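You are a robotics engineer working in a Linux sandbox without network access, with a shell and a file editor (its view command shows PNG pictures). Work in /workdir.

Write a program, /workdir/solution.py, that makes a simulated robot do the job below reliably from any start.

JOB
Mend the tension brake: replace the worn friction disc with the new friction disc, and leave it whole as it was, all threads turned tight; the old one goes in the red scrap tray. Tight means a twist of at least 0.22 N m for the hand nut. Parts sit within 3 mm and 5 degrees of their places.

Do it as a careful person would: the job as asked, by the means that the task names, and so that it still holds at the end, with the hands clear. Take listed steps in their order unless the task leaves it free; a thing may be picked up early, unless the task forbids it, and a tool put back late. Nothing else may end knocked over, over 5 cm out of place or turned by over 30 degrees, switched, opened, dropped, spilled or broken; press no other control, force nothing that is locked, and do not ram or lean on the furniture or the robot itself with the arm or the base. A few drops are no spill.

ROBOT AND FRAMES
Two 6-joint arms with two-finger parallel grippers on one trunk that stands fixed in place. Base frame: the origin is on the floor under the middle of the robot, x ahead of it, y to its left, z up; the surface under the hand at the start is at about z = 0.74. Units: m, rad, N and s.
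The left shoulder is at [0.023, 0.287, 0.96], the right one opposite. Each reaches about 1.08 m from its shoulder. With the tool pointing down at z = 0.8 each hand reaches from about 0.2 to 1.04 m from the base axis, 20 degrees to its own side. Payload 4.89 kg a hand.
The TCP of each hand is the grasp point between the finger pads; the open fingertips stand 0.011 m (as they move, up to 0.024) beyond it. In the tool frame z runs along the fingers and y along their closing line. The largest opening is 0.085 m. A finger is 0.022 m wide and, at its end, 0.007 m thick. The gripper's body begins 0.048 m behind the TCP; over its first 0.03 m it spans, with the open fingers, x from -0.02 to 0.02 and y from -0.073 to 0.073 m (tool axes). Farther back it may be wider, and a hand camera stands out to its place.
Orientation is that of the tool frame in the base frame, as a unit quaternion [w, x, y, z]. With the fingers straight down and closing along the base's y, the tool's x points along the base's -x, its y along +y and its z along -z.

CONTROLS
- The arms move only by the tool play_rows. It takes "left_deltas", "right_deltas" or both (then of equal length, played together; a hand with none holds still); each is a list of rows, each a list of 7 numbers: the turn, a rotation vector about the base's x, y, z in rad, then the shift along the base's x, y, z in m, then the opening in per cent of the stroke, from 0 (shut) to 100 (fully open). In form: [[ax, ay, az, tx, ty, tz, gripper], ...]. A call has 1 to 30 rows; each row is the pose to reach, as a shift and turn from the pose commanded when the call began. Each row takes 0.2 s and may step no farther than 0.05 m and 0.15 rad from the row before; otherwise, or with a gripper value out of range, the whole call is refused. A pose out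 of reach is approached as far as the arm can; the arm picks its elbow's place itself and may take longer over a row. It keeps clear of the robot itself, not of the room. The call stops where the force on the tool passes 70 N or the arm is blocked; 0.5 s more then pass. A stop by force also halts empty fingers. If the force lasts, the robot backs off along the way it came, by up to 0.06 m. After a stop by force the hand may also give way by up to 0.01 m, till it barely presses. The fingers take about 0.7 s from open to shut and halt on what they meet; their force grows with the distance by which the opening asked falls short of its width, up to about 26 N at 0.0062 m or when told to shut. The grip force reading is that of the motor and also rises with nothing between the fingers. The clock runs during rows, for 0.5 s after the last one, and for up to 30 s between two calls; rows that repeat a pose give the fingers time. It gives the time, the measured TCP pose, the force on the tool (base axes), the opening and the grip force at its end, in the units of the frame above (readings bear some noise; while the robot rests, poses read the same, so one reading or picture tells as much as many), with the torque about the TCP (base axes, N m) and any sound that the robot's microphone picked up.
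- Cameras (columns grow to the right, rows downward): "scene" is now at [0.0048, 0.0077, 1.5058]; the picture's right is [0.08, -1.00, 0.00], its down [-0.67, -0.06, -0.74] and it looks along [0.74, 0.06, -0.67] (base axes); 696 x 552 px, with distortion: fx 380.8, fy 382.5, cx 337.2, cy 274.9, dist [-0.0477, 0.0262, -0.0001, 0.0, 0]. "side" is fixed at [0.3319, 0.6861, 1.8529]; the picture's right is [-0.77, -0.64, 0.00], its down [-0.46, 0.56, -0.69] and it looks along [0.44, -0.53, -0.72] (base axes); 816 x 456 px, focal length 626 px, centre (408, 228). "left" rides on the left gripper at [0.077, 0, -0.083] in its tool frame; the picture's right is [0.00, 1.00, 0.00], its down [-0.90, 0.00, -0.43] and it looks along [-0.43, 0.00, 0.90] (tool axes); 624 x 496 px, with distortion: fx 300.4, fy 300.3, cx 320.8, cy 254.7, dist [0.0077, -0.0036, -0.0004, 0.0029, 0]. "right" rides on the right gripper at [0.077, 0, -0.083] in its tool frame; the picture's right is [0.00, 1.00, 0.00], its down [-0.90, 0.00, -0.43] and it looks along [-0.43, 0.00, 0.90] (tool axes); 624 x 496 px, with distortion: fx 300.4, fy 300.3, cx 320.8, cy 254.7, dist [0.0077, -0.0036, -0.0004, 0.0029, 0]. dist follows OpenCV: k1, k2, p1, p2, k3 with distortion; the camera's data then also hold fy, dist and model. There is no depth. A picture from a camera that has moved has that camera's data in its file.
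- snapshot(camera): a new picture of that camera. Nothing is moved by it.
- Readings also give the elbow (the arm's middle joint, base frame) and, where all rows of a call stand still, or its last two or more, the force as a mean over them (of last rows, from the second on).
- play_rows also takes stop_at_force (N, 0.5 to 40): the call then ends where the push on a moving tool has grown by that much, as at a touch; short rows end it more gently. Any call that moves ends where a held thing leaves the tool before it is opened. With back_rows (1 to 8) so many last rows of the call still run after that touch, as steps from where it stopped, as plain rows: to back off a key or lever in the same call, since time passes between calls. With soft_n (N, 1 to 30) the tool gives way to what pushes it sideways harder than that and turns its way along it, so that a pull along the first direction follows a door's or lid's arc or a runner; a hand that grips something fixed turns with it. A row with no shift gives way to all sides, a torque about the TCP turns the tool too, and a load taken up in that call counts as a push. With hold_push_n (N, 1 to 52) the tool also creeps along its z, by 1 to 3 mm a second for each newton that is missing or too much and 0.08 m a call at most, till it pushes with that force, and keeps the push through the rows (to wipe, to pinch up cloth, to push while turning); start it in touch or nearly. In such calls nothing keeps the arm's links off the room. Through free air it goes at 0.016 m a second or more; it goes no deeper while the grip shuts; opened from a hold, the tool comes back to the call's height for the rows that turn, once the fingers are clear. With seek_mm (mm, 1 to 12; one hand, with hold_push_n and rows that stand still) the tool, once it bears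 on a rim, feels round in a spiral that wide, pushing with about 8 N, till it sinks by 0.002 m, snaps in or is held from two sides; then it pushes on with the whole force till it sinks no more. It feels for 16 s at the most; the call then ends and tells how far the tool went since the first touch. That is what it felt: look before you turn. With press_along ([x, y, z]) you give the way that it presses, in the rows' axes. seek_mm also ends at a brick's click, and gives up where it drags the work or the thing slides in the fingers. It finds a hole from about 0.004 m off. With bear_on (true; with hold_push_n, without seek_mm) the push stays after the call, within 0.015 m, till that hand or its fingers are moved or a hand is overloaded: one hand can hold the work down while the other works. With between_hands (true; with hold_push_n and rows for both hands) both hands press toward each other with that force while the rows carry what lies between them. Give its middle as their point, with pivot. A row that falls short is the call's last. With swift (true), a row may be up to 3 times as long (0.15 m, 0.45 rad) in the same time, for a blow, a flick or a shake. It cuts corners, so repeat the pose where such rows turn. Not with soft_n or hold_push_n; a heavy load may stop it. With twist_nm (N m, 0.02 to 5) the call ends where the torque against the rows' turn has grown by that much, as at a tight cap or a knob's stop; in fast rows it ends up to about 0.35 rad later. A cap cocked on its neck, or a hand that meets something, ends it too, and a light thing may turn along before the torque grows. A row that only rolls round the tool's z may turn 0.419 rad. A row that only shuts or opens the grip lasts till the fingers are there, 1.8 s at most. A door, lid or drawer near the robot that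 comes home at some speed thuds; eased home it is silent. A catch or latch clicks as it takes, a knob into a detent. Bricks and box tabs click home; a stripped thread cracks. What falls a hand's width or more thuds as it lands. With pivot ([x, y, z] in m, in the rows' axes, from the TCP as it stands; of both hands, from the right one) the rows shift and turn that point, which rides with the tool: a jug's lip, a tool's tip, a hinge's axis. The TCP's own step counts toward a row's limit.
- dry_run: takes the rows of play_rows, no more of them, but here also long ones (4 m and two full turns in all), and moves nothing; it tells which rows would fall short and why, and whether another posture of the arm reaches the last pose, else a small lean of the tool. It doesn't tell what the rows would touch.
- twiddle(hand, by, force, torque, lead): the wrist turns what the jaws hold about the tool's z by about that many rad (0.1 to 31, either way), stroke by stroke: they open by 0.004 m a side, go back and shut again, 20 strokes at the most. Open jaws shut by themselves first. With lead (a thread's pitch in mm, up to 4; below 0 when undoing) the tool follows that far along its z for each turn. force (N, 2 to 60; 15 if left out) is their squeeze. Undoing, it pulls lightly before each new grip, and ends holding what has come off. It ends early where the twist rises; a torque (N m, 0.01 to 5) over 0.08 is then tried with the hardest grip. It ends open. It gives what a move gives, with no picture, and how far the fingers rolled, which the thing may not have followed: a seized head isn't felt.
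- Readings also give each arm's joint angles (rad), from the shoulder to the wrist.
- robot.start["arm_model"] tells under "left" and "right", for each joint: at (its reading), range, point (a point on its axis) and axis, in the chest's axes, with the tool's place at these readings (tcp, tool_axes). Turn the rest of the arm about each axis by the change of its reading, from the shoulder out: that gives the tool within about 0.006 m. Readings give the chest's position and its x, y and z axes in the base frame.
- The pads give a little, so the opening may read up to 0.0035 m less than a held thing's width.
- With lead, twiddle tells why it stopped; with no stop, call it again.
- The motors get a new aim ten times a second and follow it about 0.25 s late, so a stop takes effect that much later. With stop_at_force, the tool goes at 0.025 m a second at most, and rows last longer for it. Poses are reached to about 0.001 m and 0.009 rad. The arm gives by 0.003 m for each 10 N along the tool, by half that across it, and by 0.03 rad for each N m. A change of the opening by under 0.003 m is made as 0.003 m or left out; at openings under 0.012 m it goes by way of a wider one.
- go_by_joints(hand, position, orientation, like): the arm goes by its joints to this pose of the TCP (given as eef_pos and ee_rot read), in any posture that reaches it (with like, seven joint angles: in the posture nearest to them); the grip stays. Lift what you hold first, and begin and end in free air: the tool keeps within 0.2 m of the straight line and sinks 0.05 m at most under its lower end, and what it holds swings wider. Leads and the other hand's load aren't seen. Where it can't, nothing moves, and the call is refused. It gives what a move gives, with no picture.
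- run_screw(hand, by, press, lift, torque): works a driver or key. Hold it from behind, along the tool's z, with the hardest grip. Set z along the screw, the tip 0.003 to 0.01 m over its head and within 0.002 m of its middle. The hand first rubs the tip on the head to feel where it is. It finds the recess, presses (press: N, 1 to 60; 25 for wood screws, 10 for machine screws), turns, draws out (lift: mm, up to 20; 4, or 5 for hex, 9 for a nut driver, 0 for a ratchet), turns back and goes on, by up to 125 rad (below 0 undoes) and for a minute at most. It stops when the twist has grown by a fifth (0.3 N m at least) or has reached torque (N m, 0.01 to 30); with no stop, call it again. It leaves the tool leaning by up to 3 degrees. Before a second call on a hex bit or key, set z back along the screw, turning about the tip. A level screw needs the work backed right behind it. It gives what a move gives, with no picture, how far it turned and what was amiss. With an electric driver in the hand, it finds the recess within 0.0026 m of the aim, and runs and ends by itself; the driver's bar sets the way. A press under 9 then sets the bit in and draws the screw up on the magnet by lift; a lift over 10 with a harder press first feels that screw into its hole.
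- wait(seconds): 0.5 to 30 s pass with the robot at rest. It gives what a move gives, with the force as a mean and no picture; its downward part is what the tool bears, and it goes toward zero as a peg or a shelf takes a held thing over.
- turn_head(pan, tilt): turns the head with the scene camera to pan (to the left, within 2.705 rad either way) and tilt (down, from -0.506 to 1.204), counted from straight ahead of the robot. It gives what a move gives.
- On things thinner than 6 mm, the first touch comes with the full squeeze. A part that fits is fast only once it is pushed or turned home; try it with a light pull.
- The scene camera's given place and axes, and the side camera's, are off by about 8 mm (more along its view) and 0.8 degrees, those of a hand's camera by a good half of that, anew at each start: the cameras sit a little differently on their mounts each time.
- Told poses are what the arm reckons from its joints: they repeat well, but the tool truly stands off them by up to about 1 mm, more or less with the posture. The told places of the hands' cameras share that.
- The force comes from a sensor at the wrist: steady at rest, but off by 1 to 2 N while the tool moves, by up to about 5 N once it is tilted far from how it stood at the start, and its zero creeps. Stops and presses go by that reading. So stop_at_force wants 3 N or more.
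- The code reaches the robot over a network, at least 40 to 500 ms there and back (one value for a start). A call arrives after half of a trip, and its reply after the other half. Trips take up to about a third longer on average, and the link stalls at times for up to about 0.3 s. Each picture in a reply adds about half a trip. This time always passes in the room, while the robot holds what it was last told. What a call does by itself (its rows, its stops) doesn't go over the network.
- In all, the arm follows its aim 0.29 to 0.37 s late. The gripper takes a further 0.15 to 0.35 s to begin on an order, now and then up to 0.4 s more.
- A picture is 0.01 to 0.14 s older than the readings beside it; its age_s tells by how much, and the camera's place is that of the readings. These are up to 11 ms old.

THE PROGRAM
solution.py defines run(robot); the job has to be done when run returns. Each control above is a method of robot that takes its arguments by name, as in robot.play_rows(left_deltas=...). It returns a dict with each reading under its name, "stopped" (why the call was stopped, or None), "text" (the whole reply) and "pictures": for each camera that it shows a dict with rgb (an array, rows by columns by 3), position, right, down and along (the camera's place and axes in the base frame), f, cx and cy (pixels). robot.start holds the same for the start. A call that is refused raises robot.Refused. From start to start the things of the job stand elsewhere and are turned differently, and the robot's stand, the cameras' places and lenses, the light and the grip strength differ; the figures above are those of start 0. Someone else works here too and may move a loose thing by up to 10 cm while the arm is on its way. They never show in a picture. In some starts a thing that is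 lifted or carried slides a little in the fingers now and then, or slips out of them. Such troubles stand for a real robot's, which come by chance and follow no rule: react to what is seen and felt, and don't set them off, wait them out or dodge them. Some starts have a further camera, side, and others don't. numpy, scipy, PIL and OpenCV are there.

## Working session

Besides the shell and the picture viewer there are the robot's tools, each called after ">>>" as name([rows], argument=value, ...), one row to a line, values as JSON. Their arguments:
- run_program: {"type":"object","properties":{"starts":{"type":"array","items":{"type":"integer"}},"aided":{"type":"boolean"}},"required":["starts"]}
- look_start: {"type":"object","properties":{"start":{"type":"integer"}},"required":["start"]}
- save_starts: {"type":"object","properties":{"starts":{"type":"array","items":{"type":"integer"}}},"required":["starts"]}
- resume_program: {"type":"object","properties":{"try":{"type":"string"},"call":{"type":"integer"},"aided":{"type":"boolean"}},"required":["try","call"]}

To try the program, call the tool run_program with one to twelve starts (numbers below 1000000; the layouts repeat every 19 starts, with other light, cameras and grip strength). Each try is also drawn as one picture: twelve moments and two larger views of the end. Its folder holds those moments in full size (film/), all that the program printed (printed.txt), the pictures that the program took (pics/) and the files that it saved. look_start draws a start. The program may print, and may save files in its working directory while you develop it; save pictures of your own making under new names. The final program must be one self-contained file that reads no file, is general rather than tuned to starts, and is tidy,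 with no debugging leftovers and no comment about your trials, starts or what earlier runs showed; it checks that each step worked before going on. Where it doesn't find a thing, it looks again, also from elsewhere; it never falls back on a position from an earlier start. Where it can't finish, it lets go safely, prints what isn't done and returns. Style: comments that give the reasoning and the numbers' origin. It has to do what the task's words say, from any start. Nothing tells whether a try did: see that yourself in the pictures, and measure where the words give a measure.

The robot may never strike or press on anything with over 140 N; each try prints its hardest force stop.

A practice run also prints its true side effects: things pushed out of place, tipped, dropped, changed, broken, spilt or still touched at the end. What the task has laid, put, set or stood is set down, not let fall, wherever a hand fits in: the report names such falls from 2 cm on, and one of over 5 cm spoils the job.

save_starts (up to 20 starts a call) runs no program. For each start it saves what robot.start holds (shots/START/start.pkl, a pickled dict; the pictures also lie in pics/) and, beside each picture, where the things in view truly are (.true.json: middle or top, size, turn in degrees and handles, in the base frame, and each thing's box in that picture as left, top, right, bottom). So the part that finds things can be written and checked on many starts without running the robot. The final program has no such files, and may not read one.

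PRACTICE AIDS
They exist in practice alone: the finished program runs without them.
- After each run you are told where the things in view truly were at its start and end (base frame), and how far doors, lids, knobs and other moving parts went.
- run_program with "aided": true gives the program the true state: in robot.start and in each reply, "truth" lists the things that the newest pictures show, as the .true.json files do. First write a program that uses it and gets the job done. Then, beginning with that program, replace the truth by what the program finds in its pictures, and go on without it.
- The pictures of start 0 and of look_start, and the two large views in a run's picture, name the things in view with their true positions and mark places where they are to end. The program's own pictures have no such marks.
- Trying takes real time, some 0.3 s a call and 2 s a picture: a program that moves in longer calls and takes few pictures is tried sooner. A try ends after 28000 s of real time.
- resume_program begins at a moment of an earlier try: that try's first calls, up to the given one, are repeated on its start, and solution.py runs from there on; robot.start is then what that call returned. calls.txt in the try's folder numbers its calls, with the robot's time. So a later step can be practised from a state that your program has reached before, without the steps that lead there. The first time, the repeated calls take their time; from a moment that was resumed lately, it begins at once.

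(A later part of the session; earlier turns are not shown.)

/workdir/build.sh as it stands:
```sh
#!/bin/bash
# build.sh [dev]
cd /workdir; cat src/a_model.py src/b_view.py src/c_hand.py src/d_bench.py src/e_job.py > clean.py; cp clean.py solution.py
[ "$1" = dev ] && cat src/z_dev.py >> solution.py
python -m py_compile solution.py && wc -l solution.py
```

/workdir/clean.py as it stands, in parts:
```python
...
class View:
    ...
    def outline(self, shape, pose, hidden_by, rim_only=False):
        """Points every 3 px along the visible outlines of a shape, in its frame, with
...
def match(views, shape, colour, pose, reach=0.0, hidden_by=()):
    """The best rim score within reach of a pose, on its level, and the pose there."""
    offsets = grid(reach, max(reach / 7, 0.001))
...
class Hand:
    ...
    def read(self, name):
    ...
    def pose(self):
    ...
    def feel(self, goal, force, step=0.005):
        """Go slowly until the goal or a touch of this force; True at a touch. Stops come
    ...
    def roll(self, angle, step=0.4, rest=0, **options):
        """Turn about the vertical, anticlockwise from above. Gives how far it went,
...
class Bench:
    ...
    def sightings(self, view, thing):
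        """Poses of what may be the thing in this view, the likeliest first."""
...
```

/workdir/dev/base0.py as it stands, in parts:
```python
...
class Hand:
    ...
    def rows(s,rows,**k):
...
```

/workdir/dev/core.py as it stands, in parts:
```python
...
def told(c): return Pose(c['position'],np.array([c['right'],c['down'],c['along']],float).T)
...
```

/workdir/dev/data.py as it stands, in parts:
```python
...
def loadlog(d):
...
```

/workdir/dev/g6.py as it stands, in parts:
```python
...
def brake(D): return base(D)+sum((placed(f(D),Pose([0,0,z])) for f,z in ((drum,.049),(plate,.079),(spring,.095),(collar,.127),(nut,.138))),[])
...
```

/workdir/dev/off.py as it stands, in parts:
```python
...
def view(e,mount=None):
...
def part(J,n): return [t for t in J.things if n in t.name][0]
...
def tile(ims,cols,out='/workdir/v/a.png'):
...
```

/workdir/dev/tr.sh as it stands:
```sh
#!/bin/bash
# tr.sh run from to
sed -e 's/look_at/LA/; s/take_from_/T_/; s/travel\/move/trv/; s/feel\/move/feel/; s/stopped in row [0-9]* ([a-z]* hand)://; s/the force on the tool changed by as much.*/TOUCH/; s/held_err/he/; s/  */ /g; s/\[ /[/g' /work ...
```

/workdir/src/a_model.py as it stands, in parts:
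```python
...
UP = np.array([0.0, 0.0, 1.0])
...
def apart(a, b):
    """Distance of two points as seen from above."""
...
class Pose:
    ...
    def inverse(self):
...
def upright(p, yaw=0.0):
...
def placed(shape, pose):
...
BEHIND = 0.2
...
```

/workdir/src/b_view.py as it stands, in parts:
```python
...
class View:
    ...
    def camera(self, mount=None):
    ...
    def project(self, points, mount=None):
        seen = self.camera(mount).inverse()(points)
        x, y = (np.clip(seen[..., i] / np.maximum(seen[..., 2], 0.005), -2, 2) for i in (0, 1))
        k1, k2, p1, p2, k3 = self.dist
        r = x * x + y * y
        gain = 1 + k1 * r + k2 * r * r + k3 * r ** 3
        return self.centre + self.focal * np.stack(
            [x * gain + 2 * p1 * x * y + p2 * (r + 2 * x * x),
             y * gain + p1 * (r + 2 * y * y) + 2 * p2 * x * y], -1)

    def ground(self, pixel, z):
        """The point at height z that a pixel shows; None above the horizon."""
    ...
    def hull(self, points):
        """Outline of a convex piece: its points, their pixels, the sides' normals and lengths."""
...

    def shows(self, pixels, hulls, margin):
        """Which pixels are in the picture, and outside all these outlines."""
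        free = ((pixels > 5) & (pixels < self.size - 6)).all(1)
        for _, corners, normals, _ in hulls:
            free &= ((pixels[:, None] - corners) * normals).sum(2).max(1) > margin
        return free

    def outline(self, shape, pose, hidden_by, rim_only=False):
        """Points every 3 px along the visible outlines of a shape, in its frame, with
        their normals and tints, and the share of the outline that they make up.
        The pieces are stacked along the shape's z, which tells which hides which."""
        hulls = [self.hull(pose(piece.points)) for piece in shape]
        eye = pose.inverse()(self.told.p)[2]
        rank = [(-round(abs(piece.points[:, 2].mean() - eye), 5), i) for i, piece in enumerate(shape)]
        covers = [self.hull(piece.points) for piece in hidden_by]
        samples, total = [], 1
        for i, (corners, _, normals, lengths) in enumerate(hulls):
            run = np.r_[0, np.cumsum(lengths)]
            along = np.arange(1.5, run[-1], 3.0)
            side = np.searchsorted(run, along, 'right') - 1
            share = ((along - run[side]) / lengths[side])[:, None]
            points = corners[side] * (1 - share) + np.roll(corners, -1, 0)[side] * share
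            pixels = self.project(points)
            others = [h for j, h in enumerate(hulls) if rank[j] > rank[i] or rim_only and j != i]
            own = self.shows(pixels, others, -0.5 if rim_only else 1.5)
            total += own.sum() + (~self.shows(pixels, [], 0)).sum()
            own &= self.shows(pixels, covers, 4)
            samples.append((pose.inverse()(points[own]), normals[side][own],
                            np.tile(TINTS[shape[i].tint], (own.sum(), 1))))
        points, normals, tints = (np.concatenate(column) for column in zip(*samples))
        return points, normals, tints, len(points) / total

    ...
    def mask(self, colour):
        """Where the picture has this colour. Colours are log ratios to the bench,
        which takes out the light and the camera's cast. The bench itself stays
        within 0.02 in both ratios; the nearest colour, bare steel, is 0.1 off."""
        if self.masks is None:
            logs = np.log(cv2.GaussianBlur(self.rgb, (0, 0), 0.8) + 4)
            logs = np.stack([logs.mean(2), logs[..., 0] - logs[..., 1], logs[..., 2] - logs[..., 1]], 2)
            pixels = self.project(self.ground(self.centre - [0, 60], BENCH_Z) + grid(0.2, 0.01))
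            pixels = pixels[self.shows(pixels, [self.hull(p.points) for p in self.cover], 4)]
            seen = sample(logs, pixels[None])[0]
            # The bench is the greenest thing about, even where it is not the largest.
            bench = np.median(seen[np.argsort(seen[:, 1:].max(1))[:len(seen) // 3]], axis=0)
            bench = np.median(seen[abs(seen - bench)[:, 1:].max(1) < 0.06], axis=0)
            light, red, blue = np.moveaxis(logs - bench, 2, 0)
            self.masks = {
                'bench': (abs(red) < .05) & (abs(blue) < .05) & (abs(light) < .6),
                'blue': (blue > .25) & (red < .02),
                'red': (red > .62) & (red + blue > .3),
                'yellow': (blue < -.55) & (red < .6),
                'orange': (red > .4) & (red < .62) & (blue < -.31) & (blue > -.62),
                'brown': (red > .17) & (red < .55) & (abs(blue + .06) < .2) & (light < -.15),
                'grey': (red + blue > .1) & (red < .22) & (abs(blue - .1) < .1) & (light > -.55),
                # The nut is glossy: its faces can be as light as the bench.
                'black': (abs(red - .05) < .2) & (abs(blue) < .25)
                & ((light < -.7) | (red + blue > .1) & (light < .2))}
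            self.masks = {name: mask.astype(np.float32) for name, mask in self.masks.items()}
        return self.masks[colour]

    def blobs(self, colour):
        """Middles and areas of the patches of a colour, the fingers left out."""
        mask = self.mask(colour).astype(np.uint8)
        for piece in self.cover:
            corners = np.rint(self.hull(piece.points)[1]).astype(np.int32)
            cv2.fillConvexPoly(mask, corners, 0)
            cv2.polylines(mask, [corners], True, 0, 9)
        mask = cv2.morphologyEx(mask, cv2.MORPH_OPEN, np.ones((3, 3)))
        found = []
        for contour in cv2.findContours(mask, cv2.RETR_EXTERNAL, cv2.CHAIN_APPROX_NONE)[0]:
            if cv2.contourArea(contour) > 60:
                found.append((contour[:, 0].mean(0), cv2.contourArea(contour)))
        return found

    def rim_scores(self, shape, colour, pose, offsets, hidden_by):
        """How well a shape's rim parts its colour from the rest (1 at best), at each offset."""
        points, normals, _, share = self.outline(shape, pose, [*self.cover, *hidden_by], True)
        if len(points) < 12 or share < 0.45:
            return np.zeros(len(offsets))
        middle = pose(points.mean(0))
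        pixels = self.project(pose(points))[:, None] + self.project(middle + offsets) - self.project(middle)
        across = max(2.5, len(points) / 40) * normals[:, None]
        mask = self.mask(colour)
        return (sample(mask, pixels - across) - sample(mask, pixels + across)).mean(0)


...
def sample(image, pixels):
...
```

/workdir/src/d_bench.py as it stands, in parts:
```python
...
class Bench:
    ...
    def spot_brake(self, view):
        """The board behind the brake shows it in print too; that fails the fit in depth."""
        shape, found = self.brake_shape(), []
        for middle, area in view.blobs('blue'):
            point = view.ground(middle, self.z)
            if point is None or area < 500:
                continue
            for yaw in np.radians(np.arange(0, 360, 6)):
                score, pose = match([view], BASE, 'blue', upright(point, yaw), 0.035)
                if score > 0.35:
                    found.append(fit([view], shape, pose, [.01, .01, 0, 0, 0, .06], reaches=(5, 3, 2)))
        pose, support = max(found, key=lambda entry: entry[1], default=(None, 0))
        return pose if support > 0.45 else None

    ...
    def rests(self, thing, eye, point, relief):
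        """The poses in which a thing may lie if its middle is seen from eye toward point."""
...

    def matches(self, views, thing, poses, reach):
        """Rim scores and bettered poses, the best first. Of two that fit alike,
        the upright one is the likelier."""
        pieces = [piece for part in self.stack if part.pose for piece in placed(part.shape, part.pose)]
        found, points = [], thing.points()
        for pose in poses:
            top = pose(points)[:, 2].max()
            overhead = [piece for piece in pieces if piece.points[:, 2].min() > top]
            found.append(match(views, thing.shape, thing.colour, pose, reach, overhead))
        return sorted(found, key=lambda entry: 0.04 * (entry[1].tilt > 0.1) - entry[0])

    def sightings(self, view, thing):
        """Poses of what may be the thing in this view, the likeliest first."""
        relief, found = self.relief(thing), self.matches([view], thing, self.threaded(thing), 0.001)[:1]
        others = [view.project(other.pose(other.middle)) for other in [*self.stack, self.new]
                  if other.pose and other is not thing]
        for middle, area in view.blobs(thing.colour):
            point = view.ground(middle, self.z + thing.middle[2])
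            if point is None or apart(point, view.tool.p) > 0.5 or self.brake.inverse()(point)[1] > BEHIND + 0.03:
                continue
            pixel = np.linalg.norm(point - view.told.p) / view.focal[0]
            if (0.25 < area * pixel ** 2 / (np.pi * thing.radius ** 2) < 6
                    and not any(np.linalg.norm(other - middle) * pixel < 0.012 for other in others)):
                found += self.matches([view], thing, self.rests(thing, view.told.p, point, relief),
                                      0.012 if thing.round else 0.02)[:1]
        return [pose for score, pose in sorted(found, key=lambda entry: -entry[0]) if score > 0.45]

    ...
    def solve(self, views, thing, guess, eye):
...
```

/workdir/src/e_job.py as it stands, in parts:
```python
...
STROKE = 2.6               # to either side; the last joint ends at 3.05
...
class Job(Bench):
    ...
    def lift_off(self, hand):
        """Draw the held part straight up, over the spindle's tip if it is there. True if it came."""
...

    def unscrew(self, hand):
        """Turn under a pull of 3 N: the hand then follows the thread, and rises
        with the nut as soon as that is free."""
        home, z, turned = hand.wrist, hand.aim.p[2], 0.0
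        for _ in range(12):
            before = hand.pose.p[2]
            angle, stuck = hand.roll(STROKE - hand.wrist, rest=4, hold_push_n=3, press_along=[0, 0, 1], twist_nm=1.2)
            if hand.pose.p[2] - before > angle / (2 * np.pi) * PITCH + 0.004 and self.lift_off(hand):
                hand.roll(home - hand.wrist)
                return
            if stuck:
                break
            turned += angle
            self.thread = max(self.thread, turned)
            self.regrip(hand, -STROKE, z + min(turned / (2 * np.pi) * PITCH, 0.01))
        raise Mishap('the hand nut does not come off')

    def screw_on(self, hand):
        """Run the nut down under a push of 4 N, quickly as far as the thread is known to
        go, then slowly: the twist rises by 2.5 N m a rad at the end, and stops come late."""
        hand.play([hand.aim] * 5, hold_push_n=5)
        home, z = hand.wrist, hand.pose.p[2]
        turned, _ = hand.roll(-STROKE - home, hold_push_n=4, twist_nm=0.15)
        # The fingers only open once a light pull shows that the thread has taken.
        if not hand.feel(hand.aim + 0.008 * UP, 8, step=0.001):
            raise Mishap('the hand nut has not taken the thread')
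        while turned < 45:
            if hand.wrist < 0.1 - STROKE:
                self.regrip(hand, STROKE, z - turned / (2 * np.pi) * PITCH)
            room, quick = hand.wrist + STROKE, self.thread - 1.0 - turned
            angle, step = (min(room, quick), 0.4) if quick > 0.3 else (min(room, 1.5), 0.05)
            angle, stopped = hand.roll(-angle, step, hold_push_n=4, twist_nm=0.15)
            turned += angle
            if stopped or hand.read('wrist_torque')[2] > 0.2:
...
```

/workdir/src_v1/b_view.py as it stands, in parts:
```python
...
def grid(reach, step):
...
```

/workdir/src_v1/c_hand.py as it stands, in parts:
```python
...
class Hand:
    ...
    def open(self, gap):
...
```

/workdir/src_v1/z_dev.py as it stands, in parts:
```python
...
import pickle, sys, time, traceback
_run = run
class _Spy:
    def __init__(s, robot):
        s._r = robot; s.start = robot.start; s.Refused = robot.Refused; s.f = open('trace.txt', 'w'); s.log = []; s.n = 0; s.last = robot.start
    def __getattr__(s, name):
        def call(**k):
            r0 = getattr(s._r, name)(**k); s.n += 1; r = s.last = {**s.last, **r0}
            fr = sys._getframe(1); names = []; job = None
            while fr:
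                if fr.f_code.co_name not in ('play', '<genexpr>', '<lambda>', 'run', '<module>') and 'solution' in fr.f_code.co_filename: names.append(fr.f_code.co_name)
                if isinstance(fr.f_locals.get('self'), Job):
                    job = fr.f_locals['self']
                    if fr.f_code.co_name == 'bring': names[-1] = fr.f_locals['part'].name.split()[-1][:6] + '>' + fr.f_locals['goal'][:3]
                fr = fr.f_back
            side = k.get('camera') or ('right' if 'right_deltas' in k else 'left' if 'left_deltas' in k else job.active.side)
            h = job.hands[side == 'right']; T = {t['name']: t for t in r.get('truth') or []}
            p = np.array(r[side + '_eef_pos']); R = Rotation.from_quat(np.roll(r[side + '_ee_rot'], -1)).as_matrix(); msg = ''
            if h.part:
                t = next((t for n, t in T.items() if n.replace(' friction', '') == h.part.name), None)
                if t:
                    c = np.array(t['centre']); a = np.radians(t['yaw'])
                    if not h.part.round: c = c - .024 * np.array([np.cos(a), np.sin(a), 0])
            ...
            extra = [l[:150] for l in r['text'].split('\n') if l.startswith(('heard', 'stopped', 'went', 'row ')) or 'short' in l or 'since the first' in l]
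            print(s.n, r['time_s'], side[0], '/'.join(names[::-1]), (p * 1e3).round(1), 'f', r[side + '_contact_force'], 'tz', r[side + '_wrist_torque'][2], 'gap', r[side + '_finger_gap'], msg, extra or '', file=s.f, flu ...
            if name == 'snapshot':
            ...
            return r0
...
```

View /workdir/v/a.png

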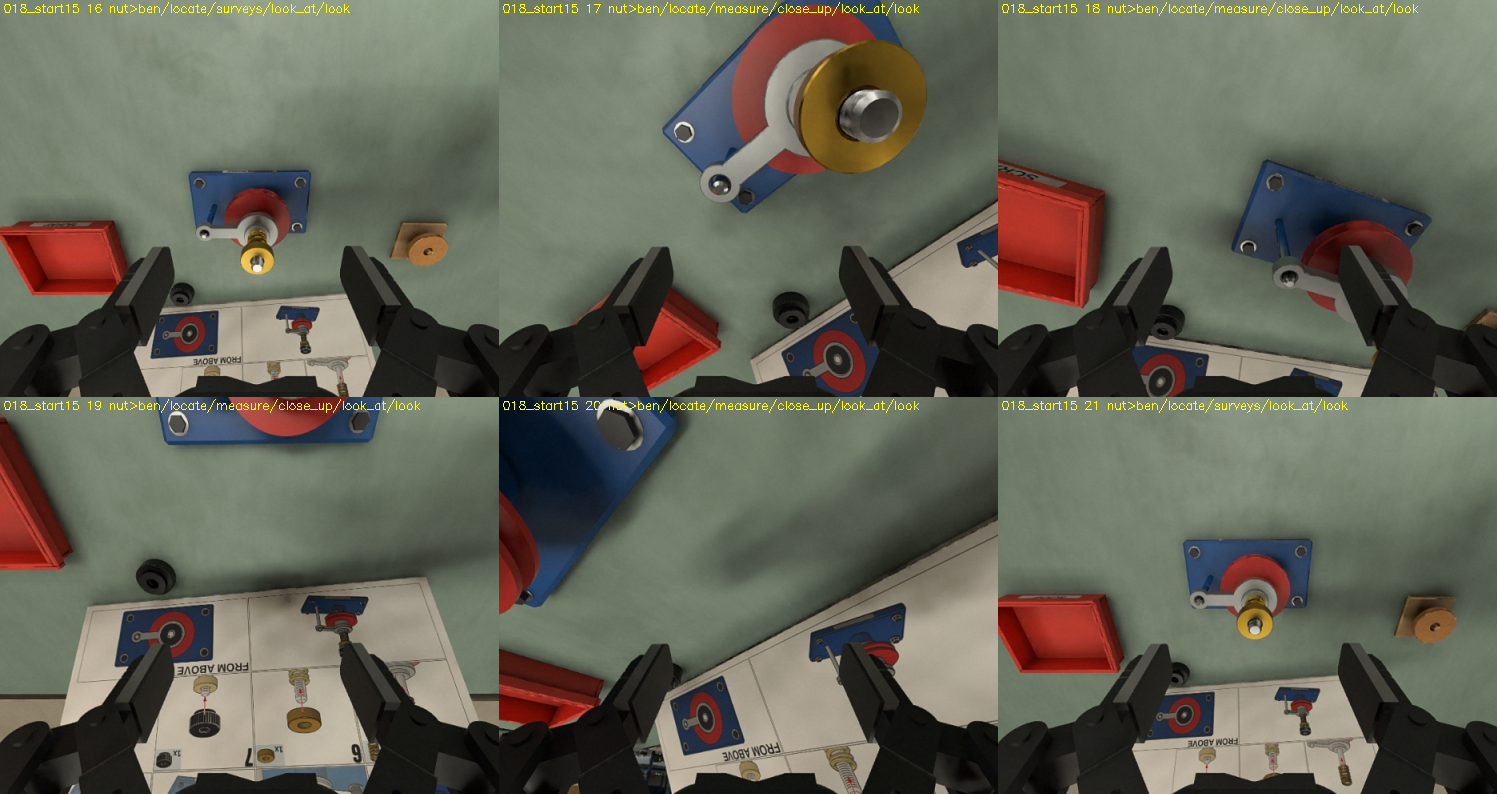

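```bash
cd /workdir && for r in 018_start15 018_start13 018_start14 018_start22; do dev/tr.sh $r 30 90 150 | grep -E "unscrew/(roll|lift|regrip/grasp)" | awk '{printf "%s:%s ", substr($4,length($4)-4), $7}'; echo; done
python - <<'E'
import re
s=open('/workdir/src/b_view.py').read()
s=s.replace("""        covers = [self.hull(piece.points) for piece in hidden_by]
""","""        covers = [self.hull(piece.points) for piece in hidden_by
                  if self.told.inverse()(piece.points)[:, 2].min() > 0.02]
""")
s=s.replace("""        r = x * x + y * y
""","""        r = np.minimum(x * x + y * y, 2.5)  # the lens model only holds within the picture
""")
open('/workdir/src/b_view.py','w').write(s)
E
./build.sh dev; python -m dev.t7 | grep -v array
cat > dev/t8.py <<'E'
from dev.off import *
L=loadlog('runs/018_start15')
for i,e in enumerate(L):
    if i<16 or 'surveys' not in e['tag'] or i>62: continue
    J=job(e); v=view(e); T=e['truth'].get('hand nut'); t=time.time()
    S=J.sightings(v,J.nut)
    print(i,T and (np.array(T['centre'])*1e3,T['tilt']),[(p(J.nut.middle)*1e3,round(p.tilt,1)) for p in S],round(time.time()-t,1))
E
python -m dev.t8
```

```text
/roll:906.9] grasp:905.9] /roll:907.4] grasp:907.8] /roll:909.4] grasp:909.2] /roll:910.7] grasp:910.7] /roll:912. grasp:912.3] /roll:913.5] grasp:914. /roll:919.4] grasp:914.7] grasp:914.7] 
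/roll:907.1] grasp:907. /roll:908.5] grasp:908.7] /roll:910.4] grasp:909.8] /roll:911.2] grasp:910.9] /roll:912.3] grasp:912.7] /roll:914.3] grasp:914.4] /roll:919.8] grasp:915.8] /roll:929.1] /feel:941.1] /roll:941.4] 
/roll:906.6] grasp:906.1] /roll:907.5] grasp:907.3] /roll:908.7] grasp:909.3] /roll:910.7] grasp:910.8] /roll:912.3] grasp:912.1] /roll:913.5] grasp:913.5] /roll:920.2] /feel:940.3] /roll:940.6] 
/roll:905.8] grasp:906.5] /roll:908. grasp:907.5] /roll:909.1] grasp:909.3] /roll:911. grasp:909.7] /roll:911.5] grasp:911.4] /roll:913.1] grasp:913.3] /roll:919.7] /feel:940.2] /roll:940.1] 
1395 solution.py
018_start16 ['left', 'left', 'left'] [False, False, False]
None
   0.37 [-0.4 -1.   0.8] 0.0
   0.29 [-5.4  5.  -0.2] 0.9599310885968814
   0.26 [ 6.3  0.1 -0.2] 0.9599310885968814
   0.23 [ 5.8 -0.2 -0.2] 0.9599310885968814
   0.23 [ 4.9 -2.7 -0.2] 0.9599310885968814
   0.22 [ 8.1  1.5 -0.2] 0.9599310885968814
018_start19 ['left', 'left', 'left'] [False, False, False]
[0.  0.2 0.3]
   0.92 [-0.9  0.2 -0.1] 0.0
   0.24 [ 14.7   0.4 -22.1] 0.0
018_start20 ['left', 'left', 'left'] [False, False, False]
None
   0.46 [-0.8 -0.   0.4] 0.0
   0.21 [  9.2   0.2 -21.6] 0.0
018_start13 ['left', 'left', 'left'] [False, False, False]
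[0.3 0.7 1.2]
   0.69 [0.6 0.7 0.8] 0.0
   0.21 [ 12.3   2.7 -21.2] 0.0
16 None [(array([819.2, -21.6, 772.7]), 1.6), (array([986.1,  29.9, 758.3]), 2.7)] 3.9
21 None [(array([820.5, -25.9, 759. ]), 1.0), (array([814.4, 299.6, 760.7]), 1.6), (array([990.6,   8.5, 758.3]), 2.7)] 5.0
28 None [(array([944.9, -69.8, 760.7]), 1.6), (array([781.2,  32.1, 810.7]), 1.6), (array([960. , -99.4, 797.7]), 2.2), (array([966.4, 145.3, 770.3]), 2.7), (array([817. , 312. , 760.7]), 1.6)] 6.8
35 None [(array([965. , 115.4, 756.1]), 0.4), (array([771.1,  31.9, 846. ]), 1.0)] 4.0
40 None [(array([831.6,  35.9, 793.3]), 2.7)] 0.9
43 None [(array([826.2,  37.7, 793.3]), 2.7)] 0.6
46 None [(array([812.5,   7.5, 806.1]), 0.4)] 1.1
49 None [(array([962.7, 155.4, 767.7]), 2.2)] 2.8
52 None [(array([941.8, -96. , 765.7]), 1.6)] 2.8
55 None [] 0.0
56 None [] 0.2
57 None [] 0.0
58 None [] 0.0
59 None [] 0.0
60 None [] 0.0
61 None [] 4.3
62 None [(array([793.9,  34.5, 801.1]), 0.0)] 7.1
```

```bash
cd /workdir && cat > dev/t9.py <<'E'
from dev.off import *
for r in ('018_start16','018_start20'):
    L=loadlog('runs/'+r); es=L[5:7]; vs=[view(e) for e in es]; J=job(es[0]); eye=view(L[4]).told.p
    T=es[0]['truth']['new friction disc']; c=np.array(T['centre']); pose=upright(c-[0,0,.0045])
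    pieces = [piece for part in J.stack if part.pose for piece in placed(part.shape, part.pose)]
    for v in vs:
        print(r,[round(match([v],J.new.shape,'orange',pose,re,h)[0],2) for re in (.001,.012) for h in ([],pieces)], v.outline(J.new.shape,pose,pieces,True)[3])
        for p in pieces:
            if v.outline(J.new.shape,pose,[p],True)[3]<.9: print('   ',len(p.points),v.told.inverse()(p.points).mean(0)*1e3, v.hull(p.points)[1][:6].tolist())
E
python -m dev.t9
```

```text
018_start16 [0.89, 0.0, 0.87, 0.0] 0.0
    48 [-184.3  -77.    30.9] [[-269.8614999999999, -338.24235000000004]]
018_start16 [0.92, 0.92, 0.94, 0.94] 0.9891304347826086
018_start20 [1.0, 1.0, 0.99, 0.99] 0.9894736842105263
018_start20 [0.97, 0.0, 0.97, 0.0] 0.0
    48 [-279.3   67.    32.6] [[-267.93893999999995, 845.1198300000001]]
```

```bash
cd /workdir && python - <<'E'
s=open('/workdir/src/b_view.py').read()
s=s.replace("""            free &= ((pixels[:, None] - corners) * normals).sum(2).max(1) > margin
""","""            if len(corners) > 2:
                free &= ((pixels[:, None] - corners) * normals).sum(2).max(1) > margin
""")
open('/workdir/src/b_view.py','w').write(s)
E
./build.sh dev; python -m dev.t7 | grep -v array | grep -v "^   0.[0-4]"
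cat > dev/t8.py <<'E'
from dev.off import *
L=loadlog('runs/018_start15'); ims=[]
for i in (16,19,21,28,35,52):
    e=L[i]; J=job(e); J.nut.pose=None; v=view(e); im=e['pic']['rgb'].copy(); im[v.mask('black')>0]=(255,0,255)
    for m,a in v.blobs('black'): cv2.circle(im,tuple(m.astype(int)),3,(0,255,0),-1)
    ims.append(cv2.resize(im,None,fx=.8,fy=.8))
    print(i,e['truth'].keys())
tile(ims,3)
E
python -m dev.t8
```

```text
1396 solution.py
018_start16 ['left', 'left', 'left'] [False, False, False]
[0.4 0.2 1.2]
   0.69 [-0.4 -0.1  0.8] 0.0
018_start19 ['left', 'left', 'left'] [False, False, False]
[0.  0.2 0.3]
   0.92 [-0.9  0.2 -0.1] 0.0
018_start20 ['left', 'left', 'left'] [False, False, False]
[-0.2 -0.1  0.8]
   0.84 [-0.8 -0.9  0.4] 0.0
018_start13 ['left', 'left', 'left'] [False, False, False]
[0.3 0.7 1.2]
   0.69 [0.6 0.7 0.8] 0.0
16 dict_keys([])
19 dict_keys([])
21 dict_keys([])
28 dict_keys([])
35 dict_keys([])
52 dict_keys([])
```

View /workdir/v/a.png

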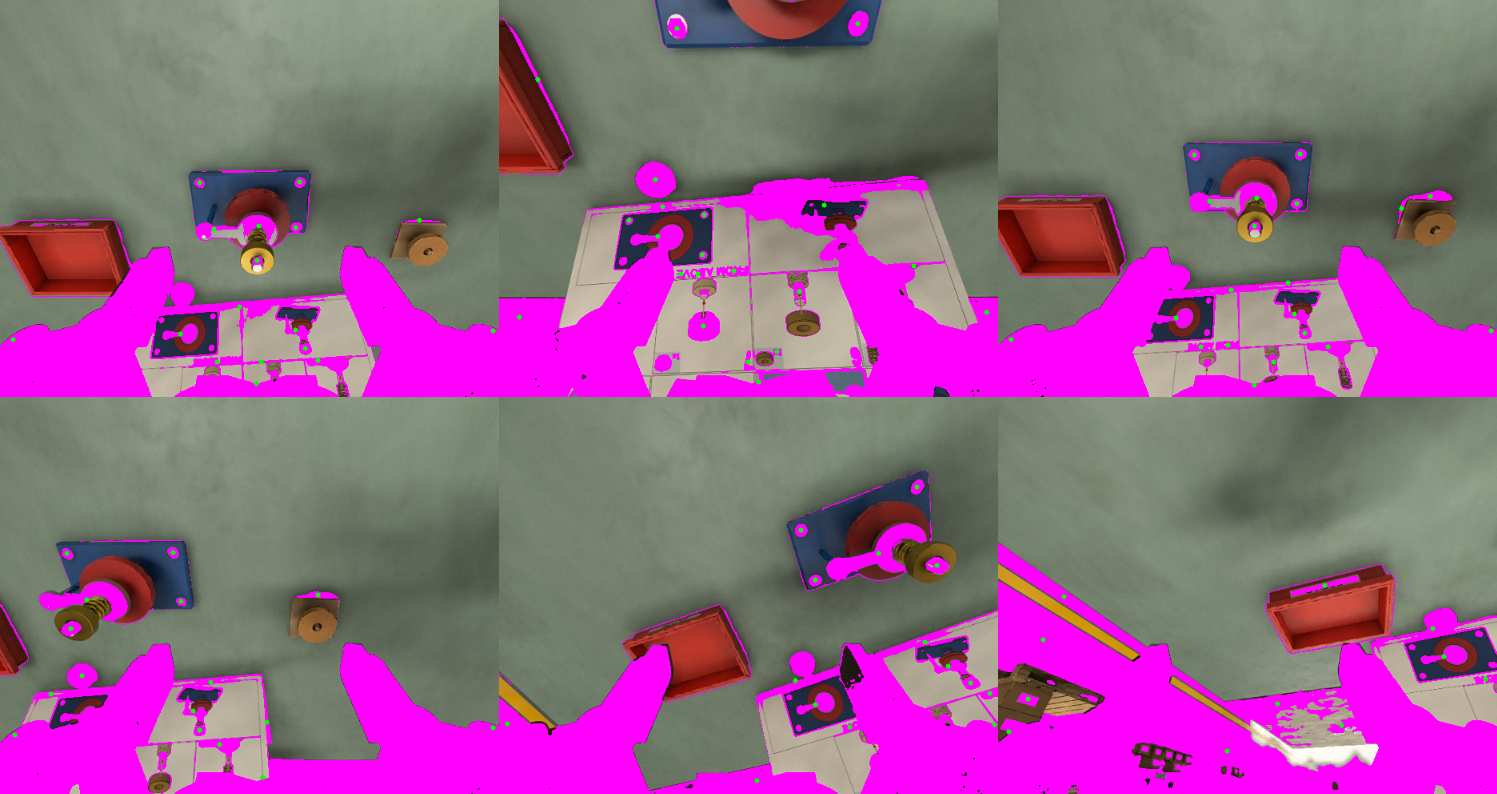

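```bash
cd /workdir && python - <<'E'
s=open('src/b_view.py').read()
a=s.index("    def blobs(self, colour):"); b=s.index("    def rim_scores(")
s=s[:a]+'''    def spots(self, colour, radius, z):
        """Points at height z where a patch of this colour and about this radius stands
        out from its surroundings, the plainest first. The fingers count for neither."""
        clear = np.ones(self.rgb.shape[:2], np.float32)
        for piece in self.cover:
            corners = np.rint(self.hull(piece.points)[1]).astype(np.int32)
            cv2.fillConvexPoly(clear, corners, 0)
            cv2.polylines(clear, [corners], True, 0, 7)
        clear[[0, -1]] = clear[:, [0, -1]] = 0
        step = min(radius / 6, 0.005)
        points = [*self.tool.p[:2], z] + grid(0.45, step)
        pixels = self.project(points).reshape(round(len(points) ** 0.5), -1, 2)
        clear = sample(clear, pixels)
        patch = clear * sample(self.mask(colour), pixels)
        out = np.linalg.norm(grid(round(1.9 * radius / step), 1), axis=1) * step / radius
        means = []
        for kernel in (out < 0.8, (out > 1.4) & (out < 1.9)):
            kernel = (kernel / kernel.sum()).reshape(round(len(out) ** 0.5), -1)
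            means.append(cv2.filter2D(patch, -1, kernel) / np.maximum(cv2.filter2D(clear, -1, kernel), 0.6))
        merit, found = cv2.GaussianBlur(means[0] - means[1], (0, 0), 2).ravel(), []
        while merit.max() > 0.3 and len(found) < 8:
            found.append(points[merit.argmax()])
            merit[np.linalg.norm(points - found[-1], axis=1) < 1.5 * radius] = 0
        return found

'''+s[b:]
open('src/b_view.py','w').write(s)

s=open('src/d_bench.py').read()
s=s.replace('''        for middle, area in view.blobs('blue'):
            point = view.ground(middle, self.z)
            if point is None or area < 500:
                continue
            for yaw''','''        for point in view.spots('blue', 0.09, self.z):
            for yaw''')
a=s.index("        others = [view.project(other.pose"); b=s.index("        return [pose for score, pose in sorted(found")
s=s[:a]+'''        others = [view.ground(view.project(other.pose(other.middle)), self.z + thing.middle[2])
                  for other in [*self.stack, self.new] if other.pose and other is not thing]
        for point in view.spots(thing.colour, thing.radius, self.z + thing.middle[2]):
            if (self.brake.inverse()(point)[1] < BEHIND + 0.03
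                    and not any(other is not None and apart(other, point) < 0.012 for other in others)):
                found += self.matches([view], thing, self.rests(thing, view.told.p, point, relief), 0.012)[:1]
'''+s[b:]
open('src/d_bench.py','w').write(s)

s=open('src/e_job.py').read()
a=s.index("    def unscrew(self, hand):"); b=s.index("            if stuck:")
s=s[:a]+'''    def engaged(self, hand):
        """Whether the nut stands a light pull. Only then may the fingers open."""
        return hand.feel(hand.aim + 0.008 * UP, 8, step=0.001)

    def unscrew(self, hand):
        """Turn under a pull of 3 N, so that the hand follows the thread."""
        home, z, turned = hand.wrist, hand.aim.p[2], 0.0
        for _ in range(12):
            angle, stuck = hand.roll(STROKE - hand.wrist, hold_push_n=3, press_along=[0, 0, 1], twist_nm=1.2)
            if not self.engaged(hand) and self.lift_off(hand):
                hand.roll(home - hand.wrist)
                return
'''+s[b:]
s=s.replace('''        # The fingers only open once a light pull shows that the thread has taken.
        if not hand.feel(hand.aim + 0.008 * UP, 8, step=0.001):
''','''        if not self.engaged(hand):
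''')
open('src/e_job.py','w').write(s)
E
./build.sh dev; cat > dev/t8.py <<'E'
from dev.off import *
L=loadlog('runs/018_start15')
for i,e in enumerate(L):
    if i<16 or 'surveys' not in e['tag'] or i>62: continue
    J=job(e); v=view(e); t=time.time()
    P=v.spots('black',.0207,J.z+.011); t1=time.time()-t
    S=J.sightings(v,J.nut)
    print(i,len(P),round(t1,1),[((p(J.nut.middle)*1e3).astype(int).tolist(),round(p.tilt,1)) for p in S],round(time.time()-t,1))
vs=[view(L[i]) for i in (29,30)]; J=job(L[29]); p=J.solve(vs,J.nut,J.nut.pose,view(L[28]).told.p); print(p and (p(J.nut.middle)*1e3,p.tilt))
for r in sorted(glob.glob('runs/01[78]_*')):
    L=loadlog(r); e=L[0]; J=job(e); v=view(e); t=time.time(); p=J.spot_brake(v); b=L[5]['brake'][0]
    print(r,[((q-b)*1e3).astype(int)[:2].tolist() for q in v.spots('blue',.09,.74)],p and (p.p-b)*1e3,round(time.time()-t,1))
E
python -m dev.t8
```

```text
1400 solution.py
16 8 0.1 [([826, -24, 760], 1.6), ([955, -86, 751], 3.1), ([982, 48, 756], 0.4)] 4.3
21 8 0.1 [([815, -21, 760], 1.6), ([947, -82, 760], 1.6), ([961, -70, 768], 0.4)] 4.6
28 8 0.1 [([945, -70, 760], 1.6), ([820, -74, 760], 1.6), ([965, 143, 770], 2.7)] 2.6
35 8 0.1 [([948, -87, 760], 1.6), ([808, 9, 760], 1.6), ([770, 37, 843], 0.4), ([1005, -136, 758], 2.7)] 6.2
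40 8 0.1 [([798, 57, 806], 0.4), ([952, -86, 751], 3.1), ([809, -4, 808], 2.7), ([749, 49, 843], 0.4)] 3.6
43 8 0.0 [([828, 34, 793], 2.7), ([774, -200, 768], 0.4)] 3.8
46 8 0.1 [([955, -87, 751], 3.1), ([796, 6, 806], 0.4)] 2.8
49 8 0.1 [([979, 141, 760], 1.6)] 3.6
52 8 0.1 [([957, -88, 751], 3.1), ([993, -168, 756], 0.4)] 2.6
55 8 0.1 [([688, 828, 760], 1.6)] 1.5
56 8 0.1 [([391, -251, 760], 1.6)] 1.4
57 7 0.1 [] 0.8
58 8 0.1 [([1013, -188, 758], 2.7)] 2.2
59 8 0.1 [([713, 1008, 760], 1.6), ([827, 281, 770], 1.0)] 2.6
60 8 0.1 [] 1.5
61 8 0.1 [([833, -27, 760], 1.6), ([979, -86, 756], 0.4)] 4.4
62 8 0.1 [([805, -29, 760], 1.6)] 3.2
(array([960. , -87.4, 750.8]), 3.1359496496491777)
runs/017_start10 [[-9, 4]] [-0.1  0.5  0. ] 0.4
runs/017_start2 [[-4, -30]] [-0.1 -0.4 -0.3] 0.4
runs/017_start4 [[-9, -24]] [ 1.  -0.2 -0.4] 0.5
runs/018_start13 [[-4, 5]] [ 1.2  0.6 -0.7] 0.5
runs/018_start14 [[-5, 0]] [-0.6  0.3  0. ] 0.6
runs/018_start15 [[-13, -25]] [ 0.   0.1 -0. ] 0.4
runs/018_start16 [[-14, -25]] [ 0.2  0.2 -0.7] 0.5
runs/018_start17 [[-4, 9]] [ 0.7 -0.7  0.1] 0.6
runs/018_start18 [[-8, -29]] [ 3.5  0.  -1.2] 0.5
runs/018_start19 [[365, -5], [-4, 9]] [ 2.  -0.4  0.2] 0.8
runs/018_start20 [[-4, -30], [315, 9]] [ 3.3  0.9 -0.3] 0.6
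runs/018_start22 [[-13, -25]] [ 0.3 -0.1  0.3] 0.5
runs/018_start24 [[250, 0], [-4, -4]] [0.3 0.2 0.1] 0.8
runs/018_start25 [[-4, 10]] [-0.3  1.8 -0.3] 0.6
runs/018_start26 [[-9, -35], [290, -50]] [-2.6 -1.2  1.3] 0.6
```

```bash
cd /workdir && python - <<'E'
s=open('src/b_view.py').read()
s=s.replace('''    def spots(self, colour, radius, z):
        """Points at height z where a patch of this colour and about this radius stands
        out from its surroundings, the plainest first. The fingers count for neither."""
        clear = np.ones(self.rgb.shape[:2], np.float32)
        for piece in self.cover:
            corners = np.rint(self.hull(piece.points)[1]).astype(np.int32)
            cv2.fillConvexPoly(clear, corners, 0)
''','''    def spots(self, colour, radius, z, known=()):
        """Points at height z where a patch of this colour and about this radius stands out from
        its surroundings, the plainest first. The fingers and known pieces count for neither."""
        clear = np.ones(self.rgb.shape[:2], np.float32)
        for _, corners, _, _ in self.hulls([*self.cover, *known]):
            corners = np.rint(corners).astype(np.int32)
            cv2.fillConvexPoly(clear, corners, 0)
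''')
s=s.replace('''        covers = [self.hull(piece.points) for piece in hidden_by
                  if self.told.inverse()(piece.points)[:, 2].min() > 0.02]
''','''        covers = self.hulls(hidden_by)
''')
s=s.replace('''    def shows(self, pixels, hulls, margin):''','''    def hulls(self, pieces):
        """The outlines of those pieces that lie before the camera."""
        return [self.hull(piece.points) for piece in pieces
                if self.told.inverse()(piece.points)[:, 2].min() > 0.02]

    def shows(self, pixels, hulls, margin):''')
s=s.replace("self.shows(pixels, [self.hull(p.points) for p in self.cover], 4)]","self.shows(pixels, self.hulls(self.cover), 4)]")
open('src/b_view.py','w').write(s)

s=open('src/d_bench.py').read()
s=s.replace("upright(point, yaw), 0.035)","upright(point, yaw), 0.045)")
a=s.index("        others = [view.ground("); b=s.index("                found += self.matches([view], thing, self.rests(")
s=s[:a]+'''        for point in view.spots(thing.colour, thing.radius, self.z + thing.middle[2], self.known(thing)):
            if self.brake.inverse()(point)[1] < BEHIND + 0.03:
'''+s[b:]
s=s.replace('''        pieces = [piece for part in self.stack if part.pose for piece in placed(part.shape, part.pose)]
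        found, points = [], thing.points()
''','''        found, points, pieces = [], thing.points(), self.known(thing)
''')
s=s.replace('''    def matches(self, views''','''    def known(self, without):
        """The pieces of the other parts, where they stand."""
        return [piece for part in [*self.stack, self.new] if part.pose and part is not without
                for piece in placed(part.shape, part.pose)]

    def matches(self, views''')
open('src/d_bench.py','w').write(s)

s=open('src/z_dev.py').read()
s=s.replace('''            r0 = getattr(s._r, name)(**k); s.n += 1; r = s.last = {**s.last, **r0}
            fr = sys._getframe(1); names = []; job = None
''','''            fr = sys._getframe(1); names = []; job = None
''')
s=s.replace('''            side = k.get('camera')''','''            inj = ''
            if name == 'play_rows' and FAULTS and job.active.part and names[:2] == ['move', 'travel'] and s.drops < 4:
                key = (job.active.part.name, names[-1]); rows = k[job.active.side + '_deltas']
                if key not in s.seen and len(rows) > 6:
                    s.seen.add(key)
                    if s.rng.random() < FAULTS.get(key[0], 0.25):
                        i = s.rng.integers(0, len(rows) - 4); s.drops += 1; inj = f'INJECT row {i}/{len(rows)}'; print('   (inject', key, ')')
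                        for row in rows[i:]: row[6] = 100.
            r0 = getattr(s._r, name)(**k); s.n += 1; r = s.last = {**s.last, **r0}
            side = k.get('camera')''')
s=s.replace("msg, extra or '', file","msg, extra or '', inj, file")
s=s.replace("s.last = robot.start\n","s.last = robot.start\n        s.seen = set(); s.drops = 0; s.rng = np.random.default_rng(int(robot.start['pictures']['scene']['rgb'].sum()))\n")
s=s.replace("_run = run\n","_run = run\nFAULTS = {'brake drum': .15}\n")
open('src/z_dev.py','w').write(s)
E
./build.sh dev; python -m dev.t8 | cut -c1-150
```

```text
1415 solution.py
16 8 0.1 [([955, -86, 751], 3.1), ([982, 48, 756], 0.4)] 2.0
21 8 0.1 [([947, -82, 760], 1.6), ([961, -70, 768], 0.4)] 2.0
28 8 0.1 [([945, -70, 760], 1.6), ([965, 143, 770], 2.7)] 1.6
35 8 0.1 [([948, -87, 760], 1.6), ([1005, -136, 758], 2.7)] 2.2
40 8 0.1 [([952, -86, 751], 3.1)] 3.2
43 8 0.1 [([774, -200, 768], 0.4)] 3.3
46 8 0.1 [([955, -87, 751], 3.1), ([789, -225, 756], 0.4)] 2.6
49 8 0.1 [([979, 141, 760], 1.6)] 3.6
52 8 0.0 [([957, -88, 751], 3.1), ([993, -168, 756], 0.4)] 2.6
55 8 0.0 [([688, 828, 760], 1.6)] 1.4
56 8 0.1 [([391, -251, 760], 1.6)] 1.4
57 7 0.1 [] 0.8
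58 8 0.1 [([1013, -188, 758], 2.7)] 2.1
59 8 0.1 [([713, 1008, 760], 1.6), ([827, 281, 770], 1.0)] 2.6
60 8 0.1 [] 1.4
61 8 0.1 [([979, -86, 756], 0.4)] 1.7
62 8 0.1 [] 0.1
(array([960. , -87.4, 750.8]), 3.1359496496491777)
runs/017_start10 [[-9, 4]] [-0.1  0.5  0. ] 0.5
runs/017_start2 [[-4, -30]] [-0.1 -0.4 -0.3] 0.4
runs/017_start4 [[-9, -24]] [ 1.  -0.2 -0.4] 0.4
runs/018_start13 [[-4, 5]] [ 1.2  0.6 -0.7] 0.5
runs/018_start14 [[-5, 0]] [-0.6  0.3  0. ] 0.5
runs/018_start15 [[-13, -25]] [ 0.   0.1 -0. ] 0.4
runs/018_start16 [[-14, -25]] [ 0.3  0.2 -0.7] 0.5
runs/018_start17 [[-4, 9]] [ 0.7 -0.7  0.1] 0.5
runs/018_start18 [[-8, -29]] [ 3.5 -0.1 -1.2] 0.5
runs/018_start19 [[365, -5], [-4, 9]] [ 2.  -0.4  0.2] 0.6
runs/018_start20 [[-4, -30], [315, 9]] [ 3.3  0.9 -0.3] 0.6
runs/018_start22 [[-13, -25]] [ 0.3 -0.1  0.3] 0.5
runs/018_start24 [[250, 0], [-4, -4]] [0.3 0.2 0.1] 0.8
runs/018_start25 [[-4, 10]] [-0.3  1.8 -0.3] 0.5
runs/018_start26 [[-9, -35], [290, -50]] [-2.6 -1.2  1.3] 0.6
```

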